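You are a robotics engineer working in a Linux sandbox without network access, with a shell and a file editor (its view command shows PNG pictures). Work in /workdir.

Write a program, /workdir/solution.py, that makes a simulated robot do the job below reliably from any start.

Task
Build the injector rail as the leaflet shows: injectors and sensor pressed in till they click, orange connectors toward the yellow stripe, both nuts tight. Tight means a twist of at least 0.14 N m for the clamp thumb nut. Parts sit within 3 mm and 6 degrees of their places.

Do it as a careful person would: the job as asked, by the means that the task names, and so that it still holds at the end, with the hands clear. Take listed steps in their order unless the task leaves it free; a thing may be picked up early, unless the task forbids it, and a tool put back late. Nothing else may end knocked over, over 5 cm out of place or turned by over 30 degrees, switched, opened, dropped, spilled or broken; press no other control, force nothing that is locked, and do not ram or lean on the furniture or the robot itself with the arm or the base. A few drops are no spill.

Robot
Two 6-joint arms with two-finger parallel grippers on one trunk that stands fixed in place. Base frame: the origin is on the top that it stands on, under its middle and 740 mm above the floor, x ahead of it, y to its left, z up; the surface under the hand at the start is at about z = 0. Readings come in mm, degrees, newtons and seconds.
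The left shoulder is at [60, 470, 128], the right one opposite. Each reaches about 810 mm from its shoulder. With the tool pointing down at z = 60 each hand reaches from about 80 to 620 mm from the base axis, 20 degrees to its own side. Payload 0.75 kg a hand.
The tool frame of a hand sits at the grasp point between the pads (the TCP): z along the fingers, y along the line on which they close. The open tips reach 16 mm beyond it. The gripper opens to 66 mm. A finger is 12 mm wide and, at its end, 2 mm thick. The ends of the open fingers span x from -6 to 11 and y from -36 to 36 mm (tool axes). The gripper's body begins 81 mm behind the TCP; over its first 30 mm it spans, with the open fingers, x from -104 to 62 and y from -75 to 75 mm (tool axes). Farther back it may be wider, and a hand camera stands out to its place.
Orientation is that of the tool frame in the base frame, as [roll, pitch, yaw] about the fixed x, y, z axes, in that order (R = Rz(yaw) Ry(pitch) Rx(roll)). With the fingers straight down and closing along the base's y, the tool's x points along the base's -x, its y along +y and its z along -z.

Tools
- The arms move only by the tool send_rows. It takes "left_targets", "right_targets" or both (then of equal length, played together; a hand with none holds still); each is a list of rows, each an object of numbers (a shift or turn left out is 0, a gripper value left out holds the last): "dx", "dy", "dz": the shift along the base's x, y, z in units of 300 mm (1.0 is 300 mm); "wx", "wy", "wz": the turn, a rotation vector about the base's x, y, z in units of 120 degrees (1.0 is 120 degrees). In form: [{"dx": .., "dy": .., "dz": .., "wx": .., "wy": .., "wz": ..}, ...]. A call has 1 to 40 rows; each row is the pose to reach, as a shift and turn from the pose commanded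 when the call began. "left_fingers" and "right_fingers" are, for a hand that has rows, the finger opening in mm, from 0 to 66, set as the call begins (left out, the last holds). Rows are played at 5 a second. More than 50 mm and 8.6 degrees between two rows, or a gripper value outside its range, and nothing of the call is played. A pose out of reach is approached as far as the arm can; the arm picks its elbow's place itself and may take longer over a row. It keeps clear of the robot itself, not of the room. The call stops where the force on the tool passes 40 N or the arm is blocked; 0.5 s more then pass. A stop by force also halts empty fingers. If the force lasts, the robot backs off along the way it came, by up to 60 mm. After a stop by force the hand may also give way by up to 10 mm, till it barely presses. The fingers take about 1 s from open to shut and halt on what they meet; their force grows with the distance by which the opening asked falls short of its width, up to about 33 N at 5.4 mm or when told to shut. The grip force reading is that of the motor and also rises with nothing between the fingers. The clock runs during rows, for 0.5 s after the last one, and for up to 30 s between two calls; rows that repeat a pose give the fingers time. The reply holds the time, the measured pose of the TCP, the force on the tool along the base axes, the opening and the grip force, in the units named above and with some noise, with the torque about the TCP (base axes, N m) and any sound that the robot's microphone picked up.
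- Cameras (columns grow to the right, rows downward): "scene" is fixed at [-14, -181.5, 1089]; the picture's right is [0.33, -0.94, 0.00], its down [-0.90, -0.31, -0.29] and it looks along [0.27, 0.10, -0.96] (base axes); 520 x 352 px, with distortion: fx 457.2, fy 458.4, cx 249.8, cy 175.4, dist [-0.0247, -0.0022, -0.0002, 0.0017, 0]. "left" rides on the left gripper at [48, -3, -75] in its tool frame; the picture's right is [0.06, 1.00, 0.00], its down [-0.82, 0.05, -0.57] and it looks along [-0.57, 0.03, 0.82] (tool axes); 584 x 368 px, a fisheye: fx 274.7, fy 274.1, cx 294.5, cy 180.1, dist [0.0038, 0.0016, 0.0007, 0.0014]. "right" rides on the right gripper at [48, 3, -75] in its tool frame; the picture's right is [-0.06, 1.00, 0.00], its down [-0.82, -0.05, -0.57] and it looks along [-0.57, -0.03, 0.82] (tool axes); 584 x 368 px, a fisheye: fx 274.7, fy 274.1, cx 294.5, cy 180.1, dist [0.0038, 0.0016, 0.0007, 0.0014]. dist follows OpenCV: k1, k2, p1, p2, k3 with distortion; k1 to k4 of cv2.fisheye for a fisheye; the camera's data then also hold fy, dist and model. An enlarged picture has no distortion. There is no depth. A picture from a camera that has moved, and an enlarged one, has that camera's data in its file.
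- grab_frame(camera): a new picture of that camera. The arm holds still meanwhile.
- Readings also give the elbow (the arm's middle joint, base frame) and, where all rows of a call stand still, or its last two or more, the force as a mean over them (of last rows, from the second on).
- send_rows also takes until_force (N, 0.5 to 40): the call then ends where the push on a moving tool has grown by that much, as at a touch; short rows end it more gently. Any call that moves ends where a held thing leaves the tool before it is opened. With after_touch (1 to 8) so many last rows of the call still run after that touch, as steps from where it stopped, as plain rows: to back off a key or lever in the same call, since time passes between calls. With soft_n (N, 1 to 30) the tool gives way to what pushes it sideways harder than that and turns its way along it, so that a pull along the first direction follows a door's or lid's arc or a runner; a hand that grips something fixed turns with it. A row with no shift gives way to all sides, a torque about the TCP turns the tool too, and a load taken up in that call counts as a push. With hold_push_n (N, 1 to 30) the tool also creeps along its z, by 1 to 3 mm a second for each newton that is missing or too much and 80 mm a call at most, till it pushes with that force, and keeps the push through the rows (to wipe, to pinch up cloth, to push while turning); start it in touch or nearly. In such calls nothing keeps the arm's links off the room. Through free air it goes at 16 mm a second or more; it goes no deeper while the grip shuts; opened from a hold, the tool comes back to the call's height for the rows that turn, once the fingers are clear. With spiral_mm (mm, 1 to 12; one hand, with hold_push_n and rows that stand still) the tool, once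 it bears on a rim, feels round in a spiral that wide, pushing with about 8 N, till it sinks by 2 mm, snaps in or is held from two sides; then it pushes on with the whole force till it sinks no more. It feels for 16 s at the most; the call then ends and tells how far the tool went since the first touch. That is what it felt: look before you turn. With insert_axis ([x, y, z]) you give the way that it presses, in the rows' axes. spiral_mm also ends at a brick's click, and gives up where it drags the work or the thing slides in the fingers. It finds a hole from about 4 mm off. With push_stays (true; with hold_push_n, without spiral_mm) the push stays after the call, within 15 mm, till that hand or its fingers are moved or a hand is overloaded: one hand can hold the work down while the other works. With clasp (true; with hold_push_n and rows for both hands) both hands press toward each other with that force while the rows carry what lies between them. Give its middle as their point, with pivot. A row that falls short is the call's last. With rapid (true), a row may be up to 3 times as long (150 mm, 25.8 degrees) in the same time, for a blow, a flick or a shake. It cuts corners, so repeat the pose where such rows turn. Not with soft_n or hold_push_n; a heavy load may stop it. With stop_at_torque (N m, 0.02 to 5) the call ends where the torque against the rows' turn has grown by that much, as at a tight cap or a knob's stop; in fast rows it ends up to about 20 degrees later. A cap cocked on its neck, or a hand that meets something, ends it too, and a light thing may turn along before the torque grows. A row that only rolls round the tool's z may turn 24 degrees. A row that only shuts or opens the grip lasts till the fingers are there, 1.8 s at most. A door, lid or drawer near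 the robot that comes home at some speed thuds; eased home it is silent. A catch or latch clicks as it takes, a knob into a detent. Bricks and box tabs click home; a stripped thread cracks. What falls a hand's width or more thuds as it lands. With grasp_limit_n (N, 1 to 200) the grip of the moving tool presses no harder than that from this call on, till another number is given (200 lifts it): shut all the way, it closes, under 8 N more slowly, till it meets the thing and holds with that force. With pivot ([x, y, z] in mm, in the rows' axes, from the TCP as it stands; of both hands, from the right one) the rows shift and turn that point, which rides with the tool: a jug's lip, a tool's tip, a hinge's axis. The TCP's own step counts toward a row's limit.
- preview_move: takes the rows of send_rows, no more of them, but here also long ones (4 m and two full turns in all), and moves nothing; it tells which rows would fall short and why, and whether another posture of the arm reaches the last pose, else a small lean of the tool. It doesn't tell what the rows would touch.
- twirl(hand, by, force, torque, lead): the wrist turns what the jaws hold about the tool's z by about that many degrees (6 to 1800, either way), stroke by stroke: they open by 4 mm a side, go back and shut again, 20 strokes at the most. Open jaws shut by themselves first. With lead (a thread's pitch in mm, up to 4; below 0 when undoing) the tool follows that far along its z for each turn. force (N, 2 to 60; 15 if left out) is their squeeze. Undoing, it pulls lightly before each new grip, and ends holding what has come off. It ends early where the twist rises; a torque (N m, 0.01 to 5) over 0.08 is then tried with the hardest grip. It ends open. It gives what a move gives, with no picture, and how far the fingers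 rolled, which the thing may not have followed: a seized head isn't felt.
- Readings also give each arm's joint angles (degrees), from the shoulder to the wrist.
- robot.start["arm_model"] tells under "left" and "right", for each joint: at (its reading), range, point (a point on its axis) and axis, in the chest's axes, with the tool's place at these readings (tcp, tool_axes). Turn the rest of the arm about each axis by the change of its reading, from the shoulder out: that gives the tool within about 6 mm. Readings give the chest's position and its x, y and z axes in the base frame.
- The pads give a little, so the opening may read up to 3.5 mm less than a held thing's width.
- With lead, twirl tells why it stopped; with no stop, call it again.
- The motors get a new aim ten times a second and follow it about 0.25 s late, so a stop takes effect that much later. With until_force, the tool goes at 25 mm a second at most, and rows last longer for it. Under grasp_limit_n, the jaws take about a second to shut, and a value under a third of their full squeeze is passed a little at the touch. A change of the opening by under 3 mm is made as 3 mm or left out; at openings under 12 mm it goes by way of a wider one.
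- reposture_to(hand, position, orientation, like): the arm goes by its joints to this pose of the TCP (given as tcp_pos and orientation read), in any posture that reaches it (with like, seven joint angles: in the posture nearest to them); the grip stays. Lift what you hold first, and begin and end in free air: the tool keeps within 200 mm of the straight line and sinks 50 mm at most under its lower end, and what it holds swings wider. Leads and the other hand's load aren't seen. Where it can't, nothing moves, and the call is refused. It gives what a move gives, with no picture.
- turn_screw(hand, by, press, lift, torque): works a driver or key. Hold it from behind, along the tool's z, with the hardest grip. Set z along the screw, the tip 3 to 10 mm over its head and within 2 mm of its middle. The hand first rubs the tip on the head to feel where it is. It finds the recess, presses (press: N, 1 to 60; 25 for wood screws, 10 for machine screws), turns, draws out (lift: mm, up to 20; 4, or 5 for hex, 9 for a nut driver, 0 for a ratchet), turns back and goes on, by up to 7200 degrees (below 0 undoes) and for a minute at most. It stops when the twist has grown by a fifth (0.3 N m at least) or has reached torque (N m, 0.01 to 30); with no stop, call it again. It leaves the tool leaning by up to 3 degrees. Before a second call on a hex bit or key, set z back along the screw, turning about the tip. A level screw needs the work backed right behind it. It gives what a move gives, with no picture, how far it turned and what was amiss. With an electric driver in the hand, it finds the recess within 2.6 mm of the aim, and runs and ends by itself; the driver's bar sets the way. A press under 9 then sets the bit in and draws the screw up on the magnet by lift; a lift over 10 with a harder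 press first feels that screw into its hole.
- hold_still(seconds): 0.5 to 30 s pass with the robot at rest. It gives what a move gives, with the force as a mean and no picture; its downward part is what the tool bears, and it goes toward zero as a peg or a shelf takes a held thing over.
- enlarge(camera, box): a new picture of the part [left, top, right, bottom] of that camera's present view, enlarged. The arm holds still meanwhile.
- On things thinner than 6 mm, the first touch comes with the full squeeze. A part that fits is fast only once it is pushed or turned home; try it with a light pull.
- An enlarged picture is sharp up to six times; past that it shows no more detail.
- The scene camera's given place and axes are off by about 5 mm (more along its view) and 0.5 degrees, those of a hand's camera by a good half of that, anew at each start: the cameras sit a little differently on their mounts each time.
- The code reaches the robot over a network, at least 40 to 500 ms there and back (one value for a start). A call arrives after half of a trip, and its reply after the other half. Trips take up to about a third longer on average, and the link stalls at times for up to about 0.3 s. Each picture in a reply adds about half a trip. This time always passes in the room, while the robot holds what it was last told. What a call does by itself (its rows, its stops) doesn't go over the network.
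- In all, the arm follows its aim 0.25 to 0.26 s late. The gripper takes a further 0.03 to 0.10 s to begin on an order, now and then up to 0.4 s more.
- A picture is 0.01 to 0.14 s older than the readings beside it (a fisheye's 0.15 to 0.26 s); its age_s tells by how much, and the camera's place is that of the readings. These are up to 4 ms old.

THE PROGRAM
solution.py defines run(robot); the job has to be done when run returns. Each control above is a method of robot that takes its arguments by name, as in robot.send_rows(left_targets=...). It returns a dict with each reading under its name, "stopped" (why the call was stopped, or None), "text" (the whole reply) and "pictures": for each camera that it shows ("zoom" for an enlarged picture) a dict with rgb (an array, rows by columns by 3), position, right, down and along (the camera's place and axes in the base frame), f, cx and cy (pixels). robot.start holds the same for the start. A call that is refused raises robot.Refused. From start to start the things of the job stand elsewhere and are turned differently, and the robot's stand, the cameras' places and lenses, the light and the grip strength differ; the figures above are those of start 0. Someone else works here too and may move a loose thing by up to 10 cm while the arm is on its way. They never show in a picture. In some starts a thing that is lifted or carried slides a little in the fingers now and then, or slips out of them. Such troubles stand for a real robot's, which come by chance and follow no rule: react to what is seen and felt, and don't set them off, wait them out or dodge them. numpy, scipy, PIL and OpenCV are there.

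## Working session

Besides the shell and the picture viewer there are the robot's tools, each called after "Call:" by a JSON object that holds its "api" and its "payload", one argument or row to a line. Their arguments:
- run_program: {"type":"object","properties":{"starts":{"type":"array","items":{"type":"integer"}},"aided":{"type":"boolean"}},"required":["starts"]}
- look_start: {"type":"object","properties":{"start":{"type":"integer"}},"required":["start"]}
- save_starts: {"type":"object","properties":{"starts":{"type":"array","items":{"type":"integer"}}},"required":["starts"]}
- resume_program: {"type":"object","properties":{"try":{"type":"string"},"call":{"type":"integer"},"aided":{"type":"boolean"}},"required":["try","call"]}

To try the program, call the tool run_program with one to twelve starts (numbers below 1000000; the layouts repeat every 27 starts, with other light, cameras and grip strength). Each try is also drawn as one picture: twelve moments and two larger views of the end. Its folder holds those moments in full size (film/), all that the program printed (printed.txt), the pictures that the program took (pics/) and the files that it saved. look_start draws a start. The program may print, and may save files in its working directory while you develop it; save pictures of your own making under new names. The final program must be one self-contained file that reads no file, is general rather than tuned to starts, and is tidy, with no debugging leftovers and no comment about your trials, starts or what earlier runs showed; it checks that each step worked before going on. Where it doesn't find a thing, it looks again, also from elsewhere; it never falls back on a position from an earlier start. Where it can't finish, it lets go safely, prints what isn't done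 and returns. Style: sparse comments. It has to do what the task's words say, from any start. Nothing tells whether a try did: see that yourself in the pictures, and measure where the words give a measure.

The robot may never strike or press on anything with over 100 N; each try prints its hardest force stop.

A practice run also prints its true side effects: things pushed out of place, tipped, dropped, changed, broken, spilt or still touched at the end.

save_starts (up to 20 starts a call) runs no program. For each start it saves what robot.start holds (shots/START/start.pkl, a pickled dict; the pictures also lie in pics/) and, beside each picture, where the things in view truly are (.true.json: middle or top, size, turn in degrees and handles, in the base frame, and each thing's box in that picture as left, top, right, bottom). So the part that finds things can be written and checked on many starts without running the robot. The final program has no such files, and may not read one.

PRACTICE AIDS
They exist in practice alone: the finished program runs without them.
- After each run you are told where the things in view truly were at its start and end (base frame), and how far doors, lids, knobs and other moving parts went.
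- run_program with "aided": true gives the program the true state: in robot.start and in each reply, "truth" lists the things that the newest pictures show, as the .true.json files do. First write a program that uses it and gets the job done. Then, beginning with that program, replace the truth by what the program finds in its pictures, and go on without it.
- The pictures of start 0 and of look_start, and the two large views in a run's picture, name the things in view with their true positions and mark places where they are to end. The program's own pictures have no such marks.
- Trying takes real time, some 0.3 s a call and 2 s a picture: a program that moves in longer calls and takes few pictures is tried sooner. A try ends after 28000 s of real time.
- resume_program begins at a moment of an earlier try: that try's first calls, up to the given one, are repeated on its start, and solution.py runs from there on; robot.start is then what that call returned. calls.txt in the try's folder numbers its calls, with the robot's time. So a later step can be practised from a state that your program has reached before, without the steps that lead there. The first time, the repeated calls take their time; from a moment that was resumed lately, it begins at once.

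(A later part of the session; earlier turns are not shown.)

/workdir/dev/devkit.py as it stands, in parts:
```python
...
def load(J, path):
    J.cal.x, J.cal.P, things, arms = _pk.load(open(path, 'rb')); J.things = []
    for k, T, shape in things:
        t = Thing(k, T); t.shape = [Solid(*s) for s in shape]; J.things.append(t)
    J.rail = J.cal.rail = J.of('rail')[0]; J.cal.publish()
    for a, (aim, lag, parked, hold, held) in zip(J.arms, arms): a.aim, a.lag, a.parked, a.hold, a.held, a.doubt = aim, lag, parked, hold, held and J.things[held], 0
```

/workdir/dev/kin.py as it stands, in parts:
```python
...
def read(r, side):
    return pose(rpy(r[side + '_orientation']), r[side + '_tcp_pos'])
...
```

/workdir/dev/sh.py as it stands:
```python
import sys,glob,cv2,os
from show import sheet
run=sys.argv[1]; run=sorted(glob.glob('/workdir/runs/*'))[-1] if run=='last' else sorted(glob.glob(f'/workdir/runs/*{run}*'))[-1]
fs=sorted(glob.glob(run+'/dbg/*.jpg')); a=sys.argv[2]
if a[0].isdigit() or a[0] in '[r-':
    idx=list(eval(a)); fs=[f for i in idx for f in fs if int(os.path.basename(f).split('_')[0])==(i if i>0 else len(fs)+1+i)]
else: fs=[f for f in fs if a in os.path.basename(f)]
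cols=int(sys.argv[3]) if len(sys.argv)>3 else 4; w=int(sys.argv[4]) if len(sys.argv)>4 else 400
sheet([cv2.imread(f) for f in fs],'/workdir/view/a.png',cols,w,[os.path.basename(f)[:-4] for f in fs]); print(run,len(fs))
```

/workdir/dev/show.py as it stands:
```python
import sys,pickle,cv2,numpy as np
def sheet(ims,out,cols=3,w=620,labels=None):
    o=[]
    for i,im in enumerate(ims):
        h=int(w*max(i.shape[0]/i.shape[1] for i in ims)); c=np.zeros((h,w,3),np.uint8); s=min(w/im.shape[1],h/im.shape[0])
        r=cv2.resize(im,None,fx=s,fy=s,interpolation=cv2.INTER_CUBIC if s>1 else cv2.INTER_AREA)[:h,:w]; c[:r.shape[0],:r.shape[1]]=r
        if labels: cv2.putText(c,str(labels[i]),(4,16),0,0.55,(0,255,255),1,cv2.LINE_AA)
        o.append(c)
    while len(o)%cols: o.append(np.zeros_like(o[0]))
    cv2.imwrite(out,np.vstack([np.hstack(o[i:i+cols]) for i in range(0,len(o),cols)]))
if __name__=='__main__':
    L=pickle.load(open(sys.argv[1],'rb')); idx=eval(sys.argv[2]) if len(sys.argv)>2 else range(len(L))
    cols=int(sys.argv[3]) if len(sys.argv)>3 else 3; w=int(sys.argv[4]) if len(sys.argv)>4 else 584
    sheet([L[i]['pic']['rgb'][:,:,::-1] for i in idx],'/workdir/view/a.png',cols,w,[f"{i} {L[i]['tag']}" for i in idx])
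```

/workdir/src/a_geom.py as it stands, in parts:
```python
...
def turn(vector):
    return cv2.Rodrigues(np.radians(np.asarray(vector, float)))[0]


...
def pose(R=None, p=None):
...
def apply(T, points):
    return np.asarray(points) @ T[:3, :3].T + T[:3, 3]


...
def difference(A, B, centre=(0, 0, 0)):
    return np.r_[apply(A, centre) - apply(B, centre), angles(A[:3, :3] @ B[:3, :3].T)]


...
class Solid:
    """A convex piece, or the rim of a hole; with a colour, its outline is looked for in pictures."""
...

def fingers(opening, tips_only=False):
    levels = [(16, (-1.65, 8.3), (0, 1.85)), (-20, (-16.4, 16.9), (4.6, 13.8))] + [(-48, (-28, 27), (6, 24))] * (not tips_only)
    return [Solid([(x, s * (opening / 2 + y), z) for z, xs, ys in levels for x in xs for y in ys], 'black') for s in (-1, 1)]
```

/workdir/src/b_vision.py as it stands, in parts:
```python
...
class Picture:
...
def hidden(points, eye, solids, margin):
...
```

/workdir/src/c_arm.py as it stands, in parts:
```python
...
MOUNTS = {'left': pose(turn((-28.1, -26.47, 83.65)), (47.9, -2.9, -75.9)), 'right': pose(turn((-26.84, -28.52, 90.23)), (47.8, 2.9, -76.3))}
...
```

View /workdir/view/a.png

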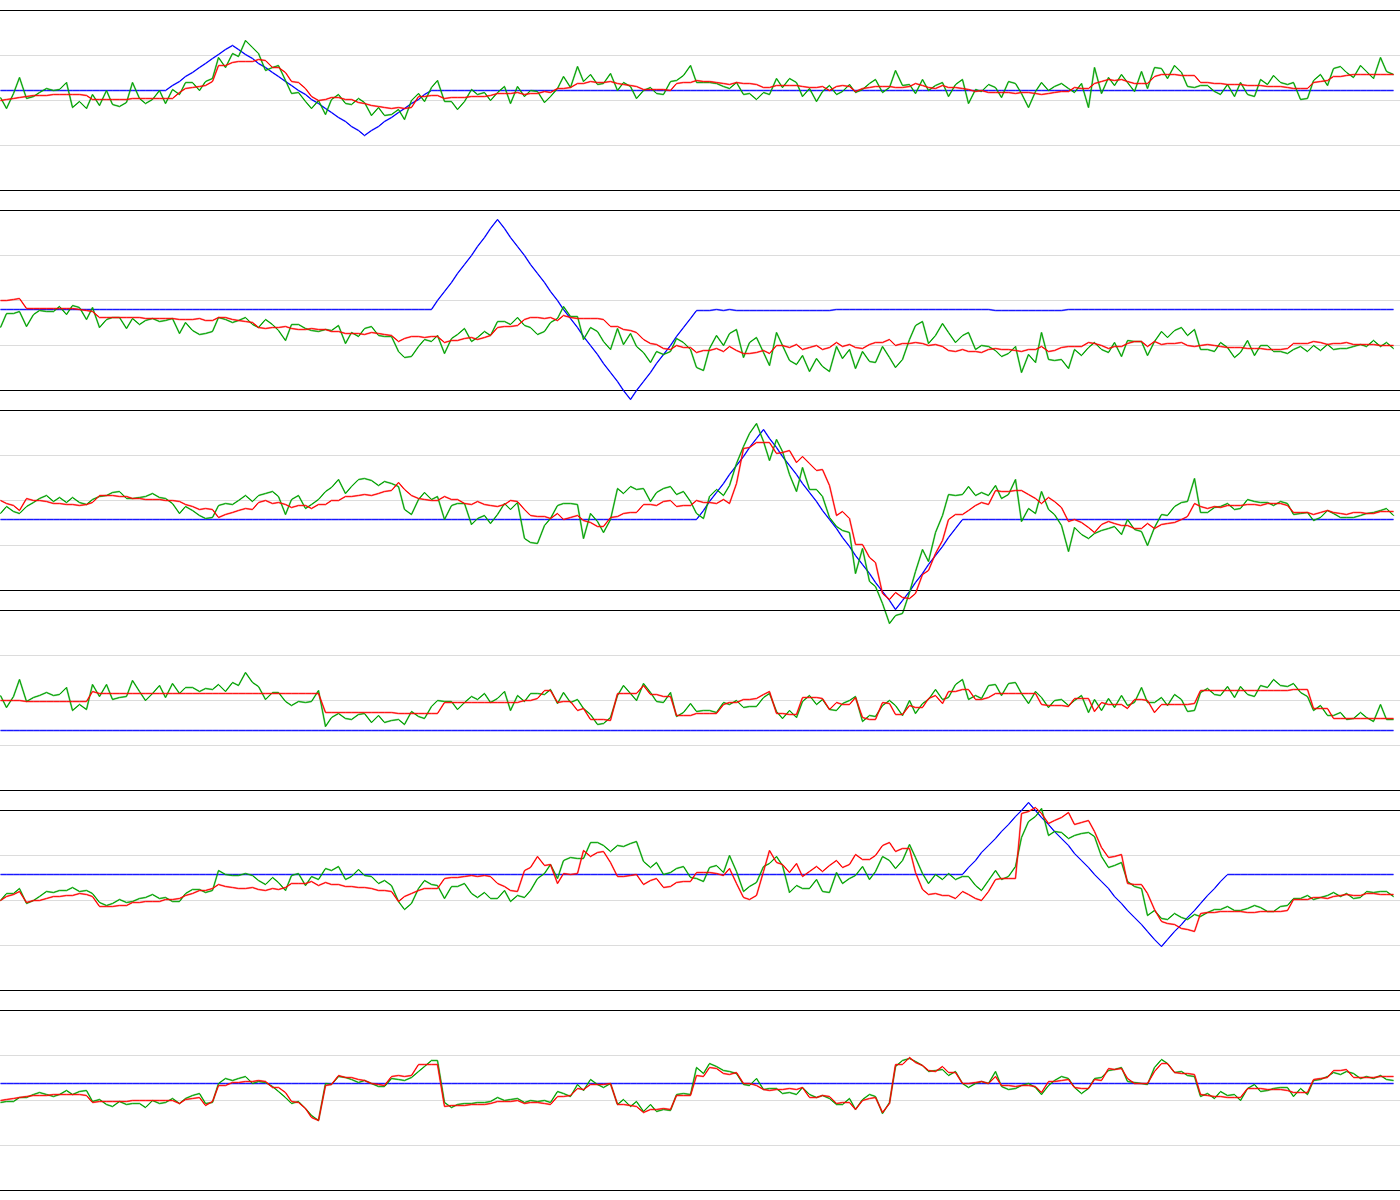

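```bash
cd /workdir; grep -n "plan inj\|injector 0\." runs/027_start15/out.txt | sed -n '1,200p' | cut -c1-130 | awk 'NR>22' | head -48; cd dev; python3 sh.py 027 "57,62,67,68,81,82,87,88,101,102,107,108" 4 380
```

```text
157:plan injector direct right 2.6 [380.83 -31.55   9.43] [ 56.82  52.93  44.87  -0.    82.51 -49.5 ] [ 0. -0. -1.] -> [284.82 -13
158:  #81 injector 0.92 158 [ 0.02  0.13 -0.44  0.15 -0.45 -0.02] black 0.9 brass 1.0 orange 0.9
161:  #82 injector 0.88 154 [ 0.21 -0.47  0.79 -0.25 -0.17 -0.04] black 1.0 brass 0.2 orange 0.8
162:  #83 injector 0.87 150 [1.   0.   1.96 0.14 0.15 0.17] black 0.9 brass 0.4 orange 0.8
165:  #85 injector 0.85 147 [ 1.19 -0.26  2.    0.14  0.25  0.06] black 0.9 brass 0.4 orange 0.8
168:  #87 injector 0.81 139 [ 0.84 -0.41  1.6  -0.05  0.01  0.  ] black 0.9 brass 0.4 orange 0.6
171:  #89 injector 0.86 148 [ 1.17 -0.45  1.74 -0.12 -0.16 -0.02] black 0.9 brass 0.3 orange 0.8
174:  #91 injector 0.83 143 [ 1.14  0.17  1.67 -0.06 -0.06  0.18] black 0.9 brass 0.3 orange 0.8
177:  #93 injector 0.84 145 [ 0.89 -0.38  2.   -0.03  0.   -0.03] black 0.9 brass 0.3 orange 0.8
184:  #96 injector 0.87 188 [ 0.42 -1.99  8.77  2.34 -0.85 -2.63] black 0.9 brass 1.0 orange 0.6
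188:  #97 injector 0.60 81 [ 0.65  1.02  0.51 -0.31 -0.44  1.42] black 0.6 brass 0.2 orange 0.9
197:  #99 injector 0.54 116 [-0.17  0.41 -1.05  0.57  0.08  2.88] black 0.5 brass 0.9 orange 0.2
199:plan injector direct left 0.8 [220.98 241.    11.  ] [-27.1   -5.81 147.58 -46.9   42.35 110.75] [-0.09 -0.49 -0.87] -> [285. 
200:  #100 injector 0.90 176 [ 0.16 -0.3  -0.05 -0.15 -0.07  0.06] black 0.9 brass 0.9 orange 0.9
203:  #101 injector 0.87 48 [-0.13 -0.27  0.38 -0.11  0.13  0.1 ] black 1.0 brass 0.7
204:  #102 injector 0.78 42 [ 0.23 -0.6   0.53 -0.14 -0.48 -0.28] black 0.8 brass 0.7
207:  #104 injector 0.33 26 [ 0.16 -0.14  0.31  0.13  0.44  0.05] black 0.3 brass 0.3
210:  #106 injector 0.22 18 [-0.05 -0.15  0.3   1.95 -0.97 -1.12] black 0.2 brass 0.2
213:  #108 injector 0.28 24 [-0.07 -0.14  0.29  2.17 -1.31 -1.34] black 0.2 brass 0.3
216:  #110 injector 0.24 21 [-0.19 -0.06  0.21  1.78 -0.76 -1.05] black 0.2 brass 0.2
219:  #112 injector 0.27 24 [-0.28  0.06 -0.2   0.74 -0.74 -0.49] black 0.2 brass 0.3
226:  #115 injector 0.06 13 [-0.53 -0.34 -0.11 -0.1   0.27 -1.83] black 0.1 brass 0.0 orange 0.0
230:  #116 injector 0.14 16 [ 2.16  1.05 -0.05  0.    0.17 -2.59] black 0.1 brass 0.0 orange 0.2
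240:  #118 injector 0.03 7 [1.89 0.69 1.21 0.1  0.02 1.73] black 0.0 brass 0.0 orange 0.0
242:plan injector direct left 0.0 [475.98 248.99  11.  ] [ -7.41  22.18 114.83 -65.65  47.01 116.17] [ 0.21 -0.68 -0.71] -> [284.4
243:  #119 injector 0.93 185 [ 0.05  0.06  0.03 -0.17  0.02 -0.07] black 0.9 brass 1.0 orange 0.9
246:  #120 injector 0.41 26 [-0.05 -0.06  0.02  0.46 -0.26 -0.33] black 0.4 brass 0.4 orange 0.8
247:  #121 injector 0.62 32 [ 0.48 -0.22  0.19 -0.78 -0.23  0.27] black 0.6 brass 0.7 orange 0.6
250:  #123 injector 0.40 30 [ 0.09 -0.2   0.21  0.52 -0.27 -0.56] black 0.4 brass 0.4 orange 0.4
253:  #125 injector 0.28 22 [-0.11 -0.03 -0.02  0.18 -0.59 -0.35] black 0.3 brass 0.2 orange 0.4
256:  #127 injector 0.21 17 [-0.08 -0.02 -0.    0.31 -0.27 -0.32] black 0.2 brass 0.2 orange 0.3
259:  #129 injector 0.29 24 [-0.2   0.04 -0.04  0.46 -0.47 -0.66] black 0.3 brass 0.2 orange 0.3
262:  #131 injector 0.17 16 [-0.01 -0.07  0.04  0.17 -0.75 -0.43] black 0.2 brass 0.2 orange 0.2
269:  #134 injector 0.05 10 [-0.79 -0.29 -0.28 -0.22  0.69 -3.16] black 0.1 brass 0.0 orange 0.0
273:  #135 injector 0.08 10 [ 1.29  0.52  0.13  0.03  0.01 -4.91] black 0.1 brass 0.0 orange 0.1
283:  #137 injector 0.13 29 [ 2.7   0.77  0.45  0.58 -1.19 -0.28] black 0.1 brass 0.0 orange 0.3
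/workdir/runs/027_start15 12
```

View /workdir/view/a.png

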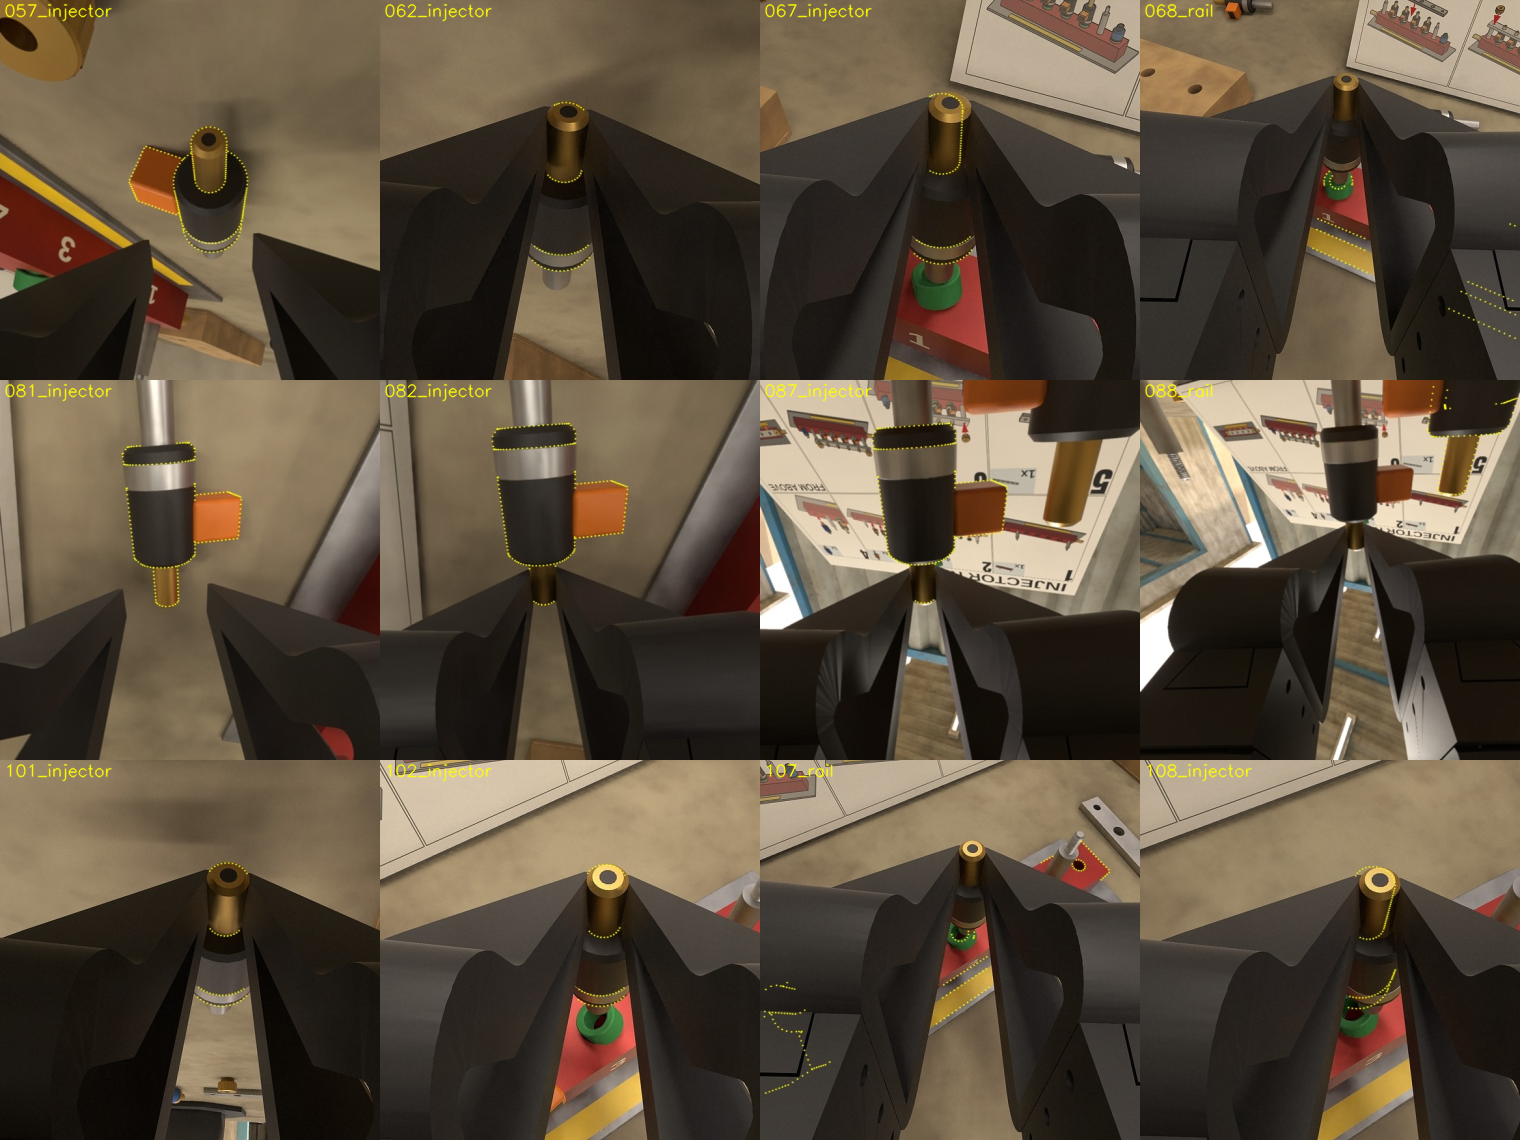

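```bash
cd /workdir; sed -n '157,181p' runs/027_start15/out.txt | cut -c1-200; cat > dev/t14.py <<'E'
import pickle,sys,glob,numpy as np,cv2
exec(open('/workdir/src/a_geom.py').read()+open('/workdir/src/b_vision.py').read()+open('/workdir/src/c_arm.py').read())
np.set_printoptions(precision=2,suppress=True,linewidth=200)
for i in (82,83,85,87,89,91,93):
    d=pickle.load(open(glob.glob(f'/workdir/runs/027_start15/dbg/{i:03d}*.pkl')[0],'rb')); H=inv(d['screens'][0])@d['items'][0]; print(i,H[:3,3],H[:3,2],apply(H,(0,0,71.5)),d['data'].get('age_s'))
for n in (0,5,15):
    s=pickle.load(open(f'/workdir/shots/{n}/start.pkl','rb'))
    for side in ('left','right'):
        r,p,y=s[side+'_orientation']; T=pose(turn(Z*y)@turn(Y*p)@turn(X*r),s[side+'_tcp_pos']); print(n,side,difference(inv(T)@Picture(s['pictures'][side]).given,MOUNTS[side]))
E
python3 dev/t14.py
```

```text
plan injector direct right 2.6 [380.83 -31.55   9.43] [ 56.82  52.93  44.87  -0.    82.51 -49.5 ] [ 0. -0. -1.] -> [284.82 -13.04  40.53] [ 87.52  52.7   66.89 -80.62 106.04 120.96] [ 0.93 -0.36 -0.  
  #81 injector 0.92 158 [ 0.02  0.13 -0.44  0.15 -0.45 -0.02] black 0.9 brass 1.0 orange 0.9
  t548 at [-0.86 -0.05  0.46  0.25  0.23  0.1 ] F [ 0.  -1.4 -1.7] open 27.0 0.2 
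  t550 gripped [-0.56 -0.05  0.86  0.28  0.13 -0.1 ] F [-0.1  0.2  0.5] open 7.6 23.3 
  #82 injector 0.88 154 [ 0.21 -0.47  0.79 -0.25 -0.17 -0.04] black 1.0 brass 0.2 orange 0.8
  #83 injector 0.87 150 [1.   0.   1.96 0.14 0.15 0.17] black 0.9 brass 0.4 orange 0.8
  #84 rail 0.54 14 [ 0.16 -0.44 -0.03 -0.    0.   -0.  ] brass 0.5
  t562 align [ 1.42 -1.25 15.68 -0.21  0.07 -0.16] F [-0.2 -1.7 -0.9] open 7.6 23.2 
  #85 injector 0.85 147 [ 1.19 -0.26  2.    0.14  0.25  0.06] black 0.9 brass 0.4 orange 0.8
  #86 rail 0.43 37 [ 1.28 -0.47 -0.26 -0.04  0.02 -0.01] black 0.7 brass 0.6 orange 0.0
  t581 align [-0.12 -0.56  2.63  0.29  0.41 -0.33] F [-0.1  1.4 -2.2] open 7.6 23.5 
  #87 injector 0.81 139 [ 0.84 -0.41  1.6  -0.05  0.01  0.  ] black 0.9 brass 0.4 orange 0.6
  #88 rail 0.41 39 [ 1.07 -0.47 -0.37 -0.04  0.02 -0.01] black 0.6 brass 0.6 orange 0.0
  t593 align [ 1.1  -0.5   1.34 -0.27  0.68 -0.49] F [ 0.8  1.2 -1.8] open 7.6 23.5 
  #89 injector 0.86 148 [ 1.17 -0.45  1.74 -0.12 -0.16 -0.02] black 0.9 brass 0.3 orange 0.8
  #90 rail 0.39 34 [ 1.01 -0.52 -0.23 -0.02  0.02 -0.01] black 0.6 brass 0.5 orange 0.0
  t610 align [ 1.31 -1.63  2.48 -0.11  0.35 -1.15] F [ 0.  -5.9 -0.7] open 7.6 23.9 
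  #91 injector 0.83 143 [ 1.14  0.17  1.67 -0.06 -0.06  0.18] black 0.9 brass 0.3 orange 0.8
  #92 rail 0.49 36 [ 1.02 -0.28 -0.36 -0.03  0.02 -0.  ] black 0.7 brass 0.5 orange 0.0
  t627 align [ 1.19 -1.56  1.74  0.41  0.65 -0.43] F [ 1.2  2.1 -1.3] open 7.6 24.2 
  #93 injector 0.84 145 [ 0.89 -0.38  2.   -0.03  0.   -0.03] black 0.9 brass 0.3 orange 0.8
  #94 rail 0.36 36 [ 0.48 -0.63 -0.26 -0.05  0.   -0.01] black 0.6 brass 0.5 orange 0.0
  t643 align [ 1.72 -0.66  0.35 -0.29  1.12 -1.22] F [ 0.6  2.2 -1.7] open 7.6 24.1 
  t663 dipped [ 0.01 -1.42 -1.41 -0.28  0.6  -1.04] F [-0.4  0.4 -0.8] open 7.6 23.8 
  t666 down [  1.29  -0.23 -12.88   0.03  -0.71  -0.33] F [0.4 0.2 3.9] open 8.0 24.1 
82 [75.63 -0.12 11.49] [-1.    0.    0.01] [ 4.14  0.   12.2 ] 0.187
83 [75.68 -0.05 11.3 ] [-1.   -0.    0.01] [ 4.19 -0.08 12.32] 0.179
85 [75.73  0.05 10.88] [-1.   -0.    0.02] [ 4.25 -0.05 12.36] 0.166
87 [75.71  0.07 10.89] [-1.   -0.    0.02] [ 4.22 -0.01 12.37] 0.181
89 [75.71  0.06 10.96] [-1.   -0.    0.02] [ 4.22 -0.01 12.29] 0.192
91 [75.7  -0.   11.05] [-1.   -0.    0.02] [ 4.22 -0.07 12.36] 0.172
93 [75.69  0.06 11.08] [-1.   -0.    0.02] [ 4.21 -0.05 12.46] 0.173
0 left [-0.68  0.31  0.1  -0.    0.14 -0.09]
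0 right [ 0.03 -0.35  0.01 -0.07  0.05 -0.05]
5 left [ 0.46 -0.    0.1   0.07  0.08  0.04]
5 right [-0.61  0.05 -0.3   0.04  0.07  0.1 ]
15 left [ 0.13 -1.01  0.09  0.04  0.   -0.04]
15 right [-0.31  0.23 -0.38  0.08 -0.01  0.02]
```

```bash
cd /workdir; cat > dev/t15.py <<'E'
import pickle,sys,glob,numpy as np,cv2
sys.path.insert(0,'/workdir/dev'); from show import sheet
exec(open('/workdir/src/a_geom.py').read()+open('/workdir/src/b_vision.py').read()+open('/workdir/src/c_arm.py').read())
ims=[]
for i,o in ((68,7.6),(88,7.6),(107,7.6),(15,26),(75,22),(4,15.2)):
    d=pickle.load(open(glob.glob(f'/workdir/runs/027_start15/dbg/{i:03d}*.pkl')[0],'rb')); p=Picture(d['data']); p.pose=d['pose']
    im=np.ascontiguousarray((255*(p.rgb[:,:,::-1]/255.)**.6).astype('u1')); h,w=im.shape[:2]
    u=np.stack(np.meshgrid(np.arange(0,w,8),np.arange(0,h,8)),-1).reshape(-1,2); r=np.c_[(u-(d['data']['cx'],d['data']['cy']))/p.f,np.ones(len(u))]*400
    C=inv(d['screens'][0])@p.pose
    m=hidden(apply(C,r),C[:3,3],fingers(o),.4)
    for x,y in u[m]: cv2.circle(im,(int(x),int(y)),1,(0,255,255),-1)
    ims.append(im)
sheet(ims,'/workdir/view/a.png',3,500,list('abcdef'))
E
python3 - <<'E'
s=open('/workdir/src/a_geom.py').read()
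a=s.index('def fingers(')
s=s[:a]+'''def fingers(opening, tips_only=False):
    blade = [(16, (-1.65, 8.3), (0, 1.85)), (-20, (-16.4, 16.9), (4.6, 13.8))] + [(-48, (-28, 27), (6, 24))] * (not tips_only)
    slide = [(-56, (-20, 20), (12, 70)), (-80, (-28, 27), (12, 70))]
    return [Solid([(x, s * (opening / 2 + y), z) for z, xs, ys in levels for x in xs for y in ys], 'black')
            for levels in [blade] + [slide] * (not tips_only) for s in (-1, 1)]


'''
open('/workdir/src/a_geom.py','w').write(s)
E
python3 dev/t15.py
```

```text
(no output)
```

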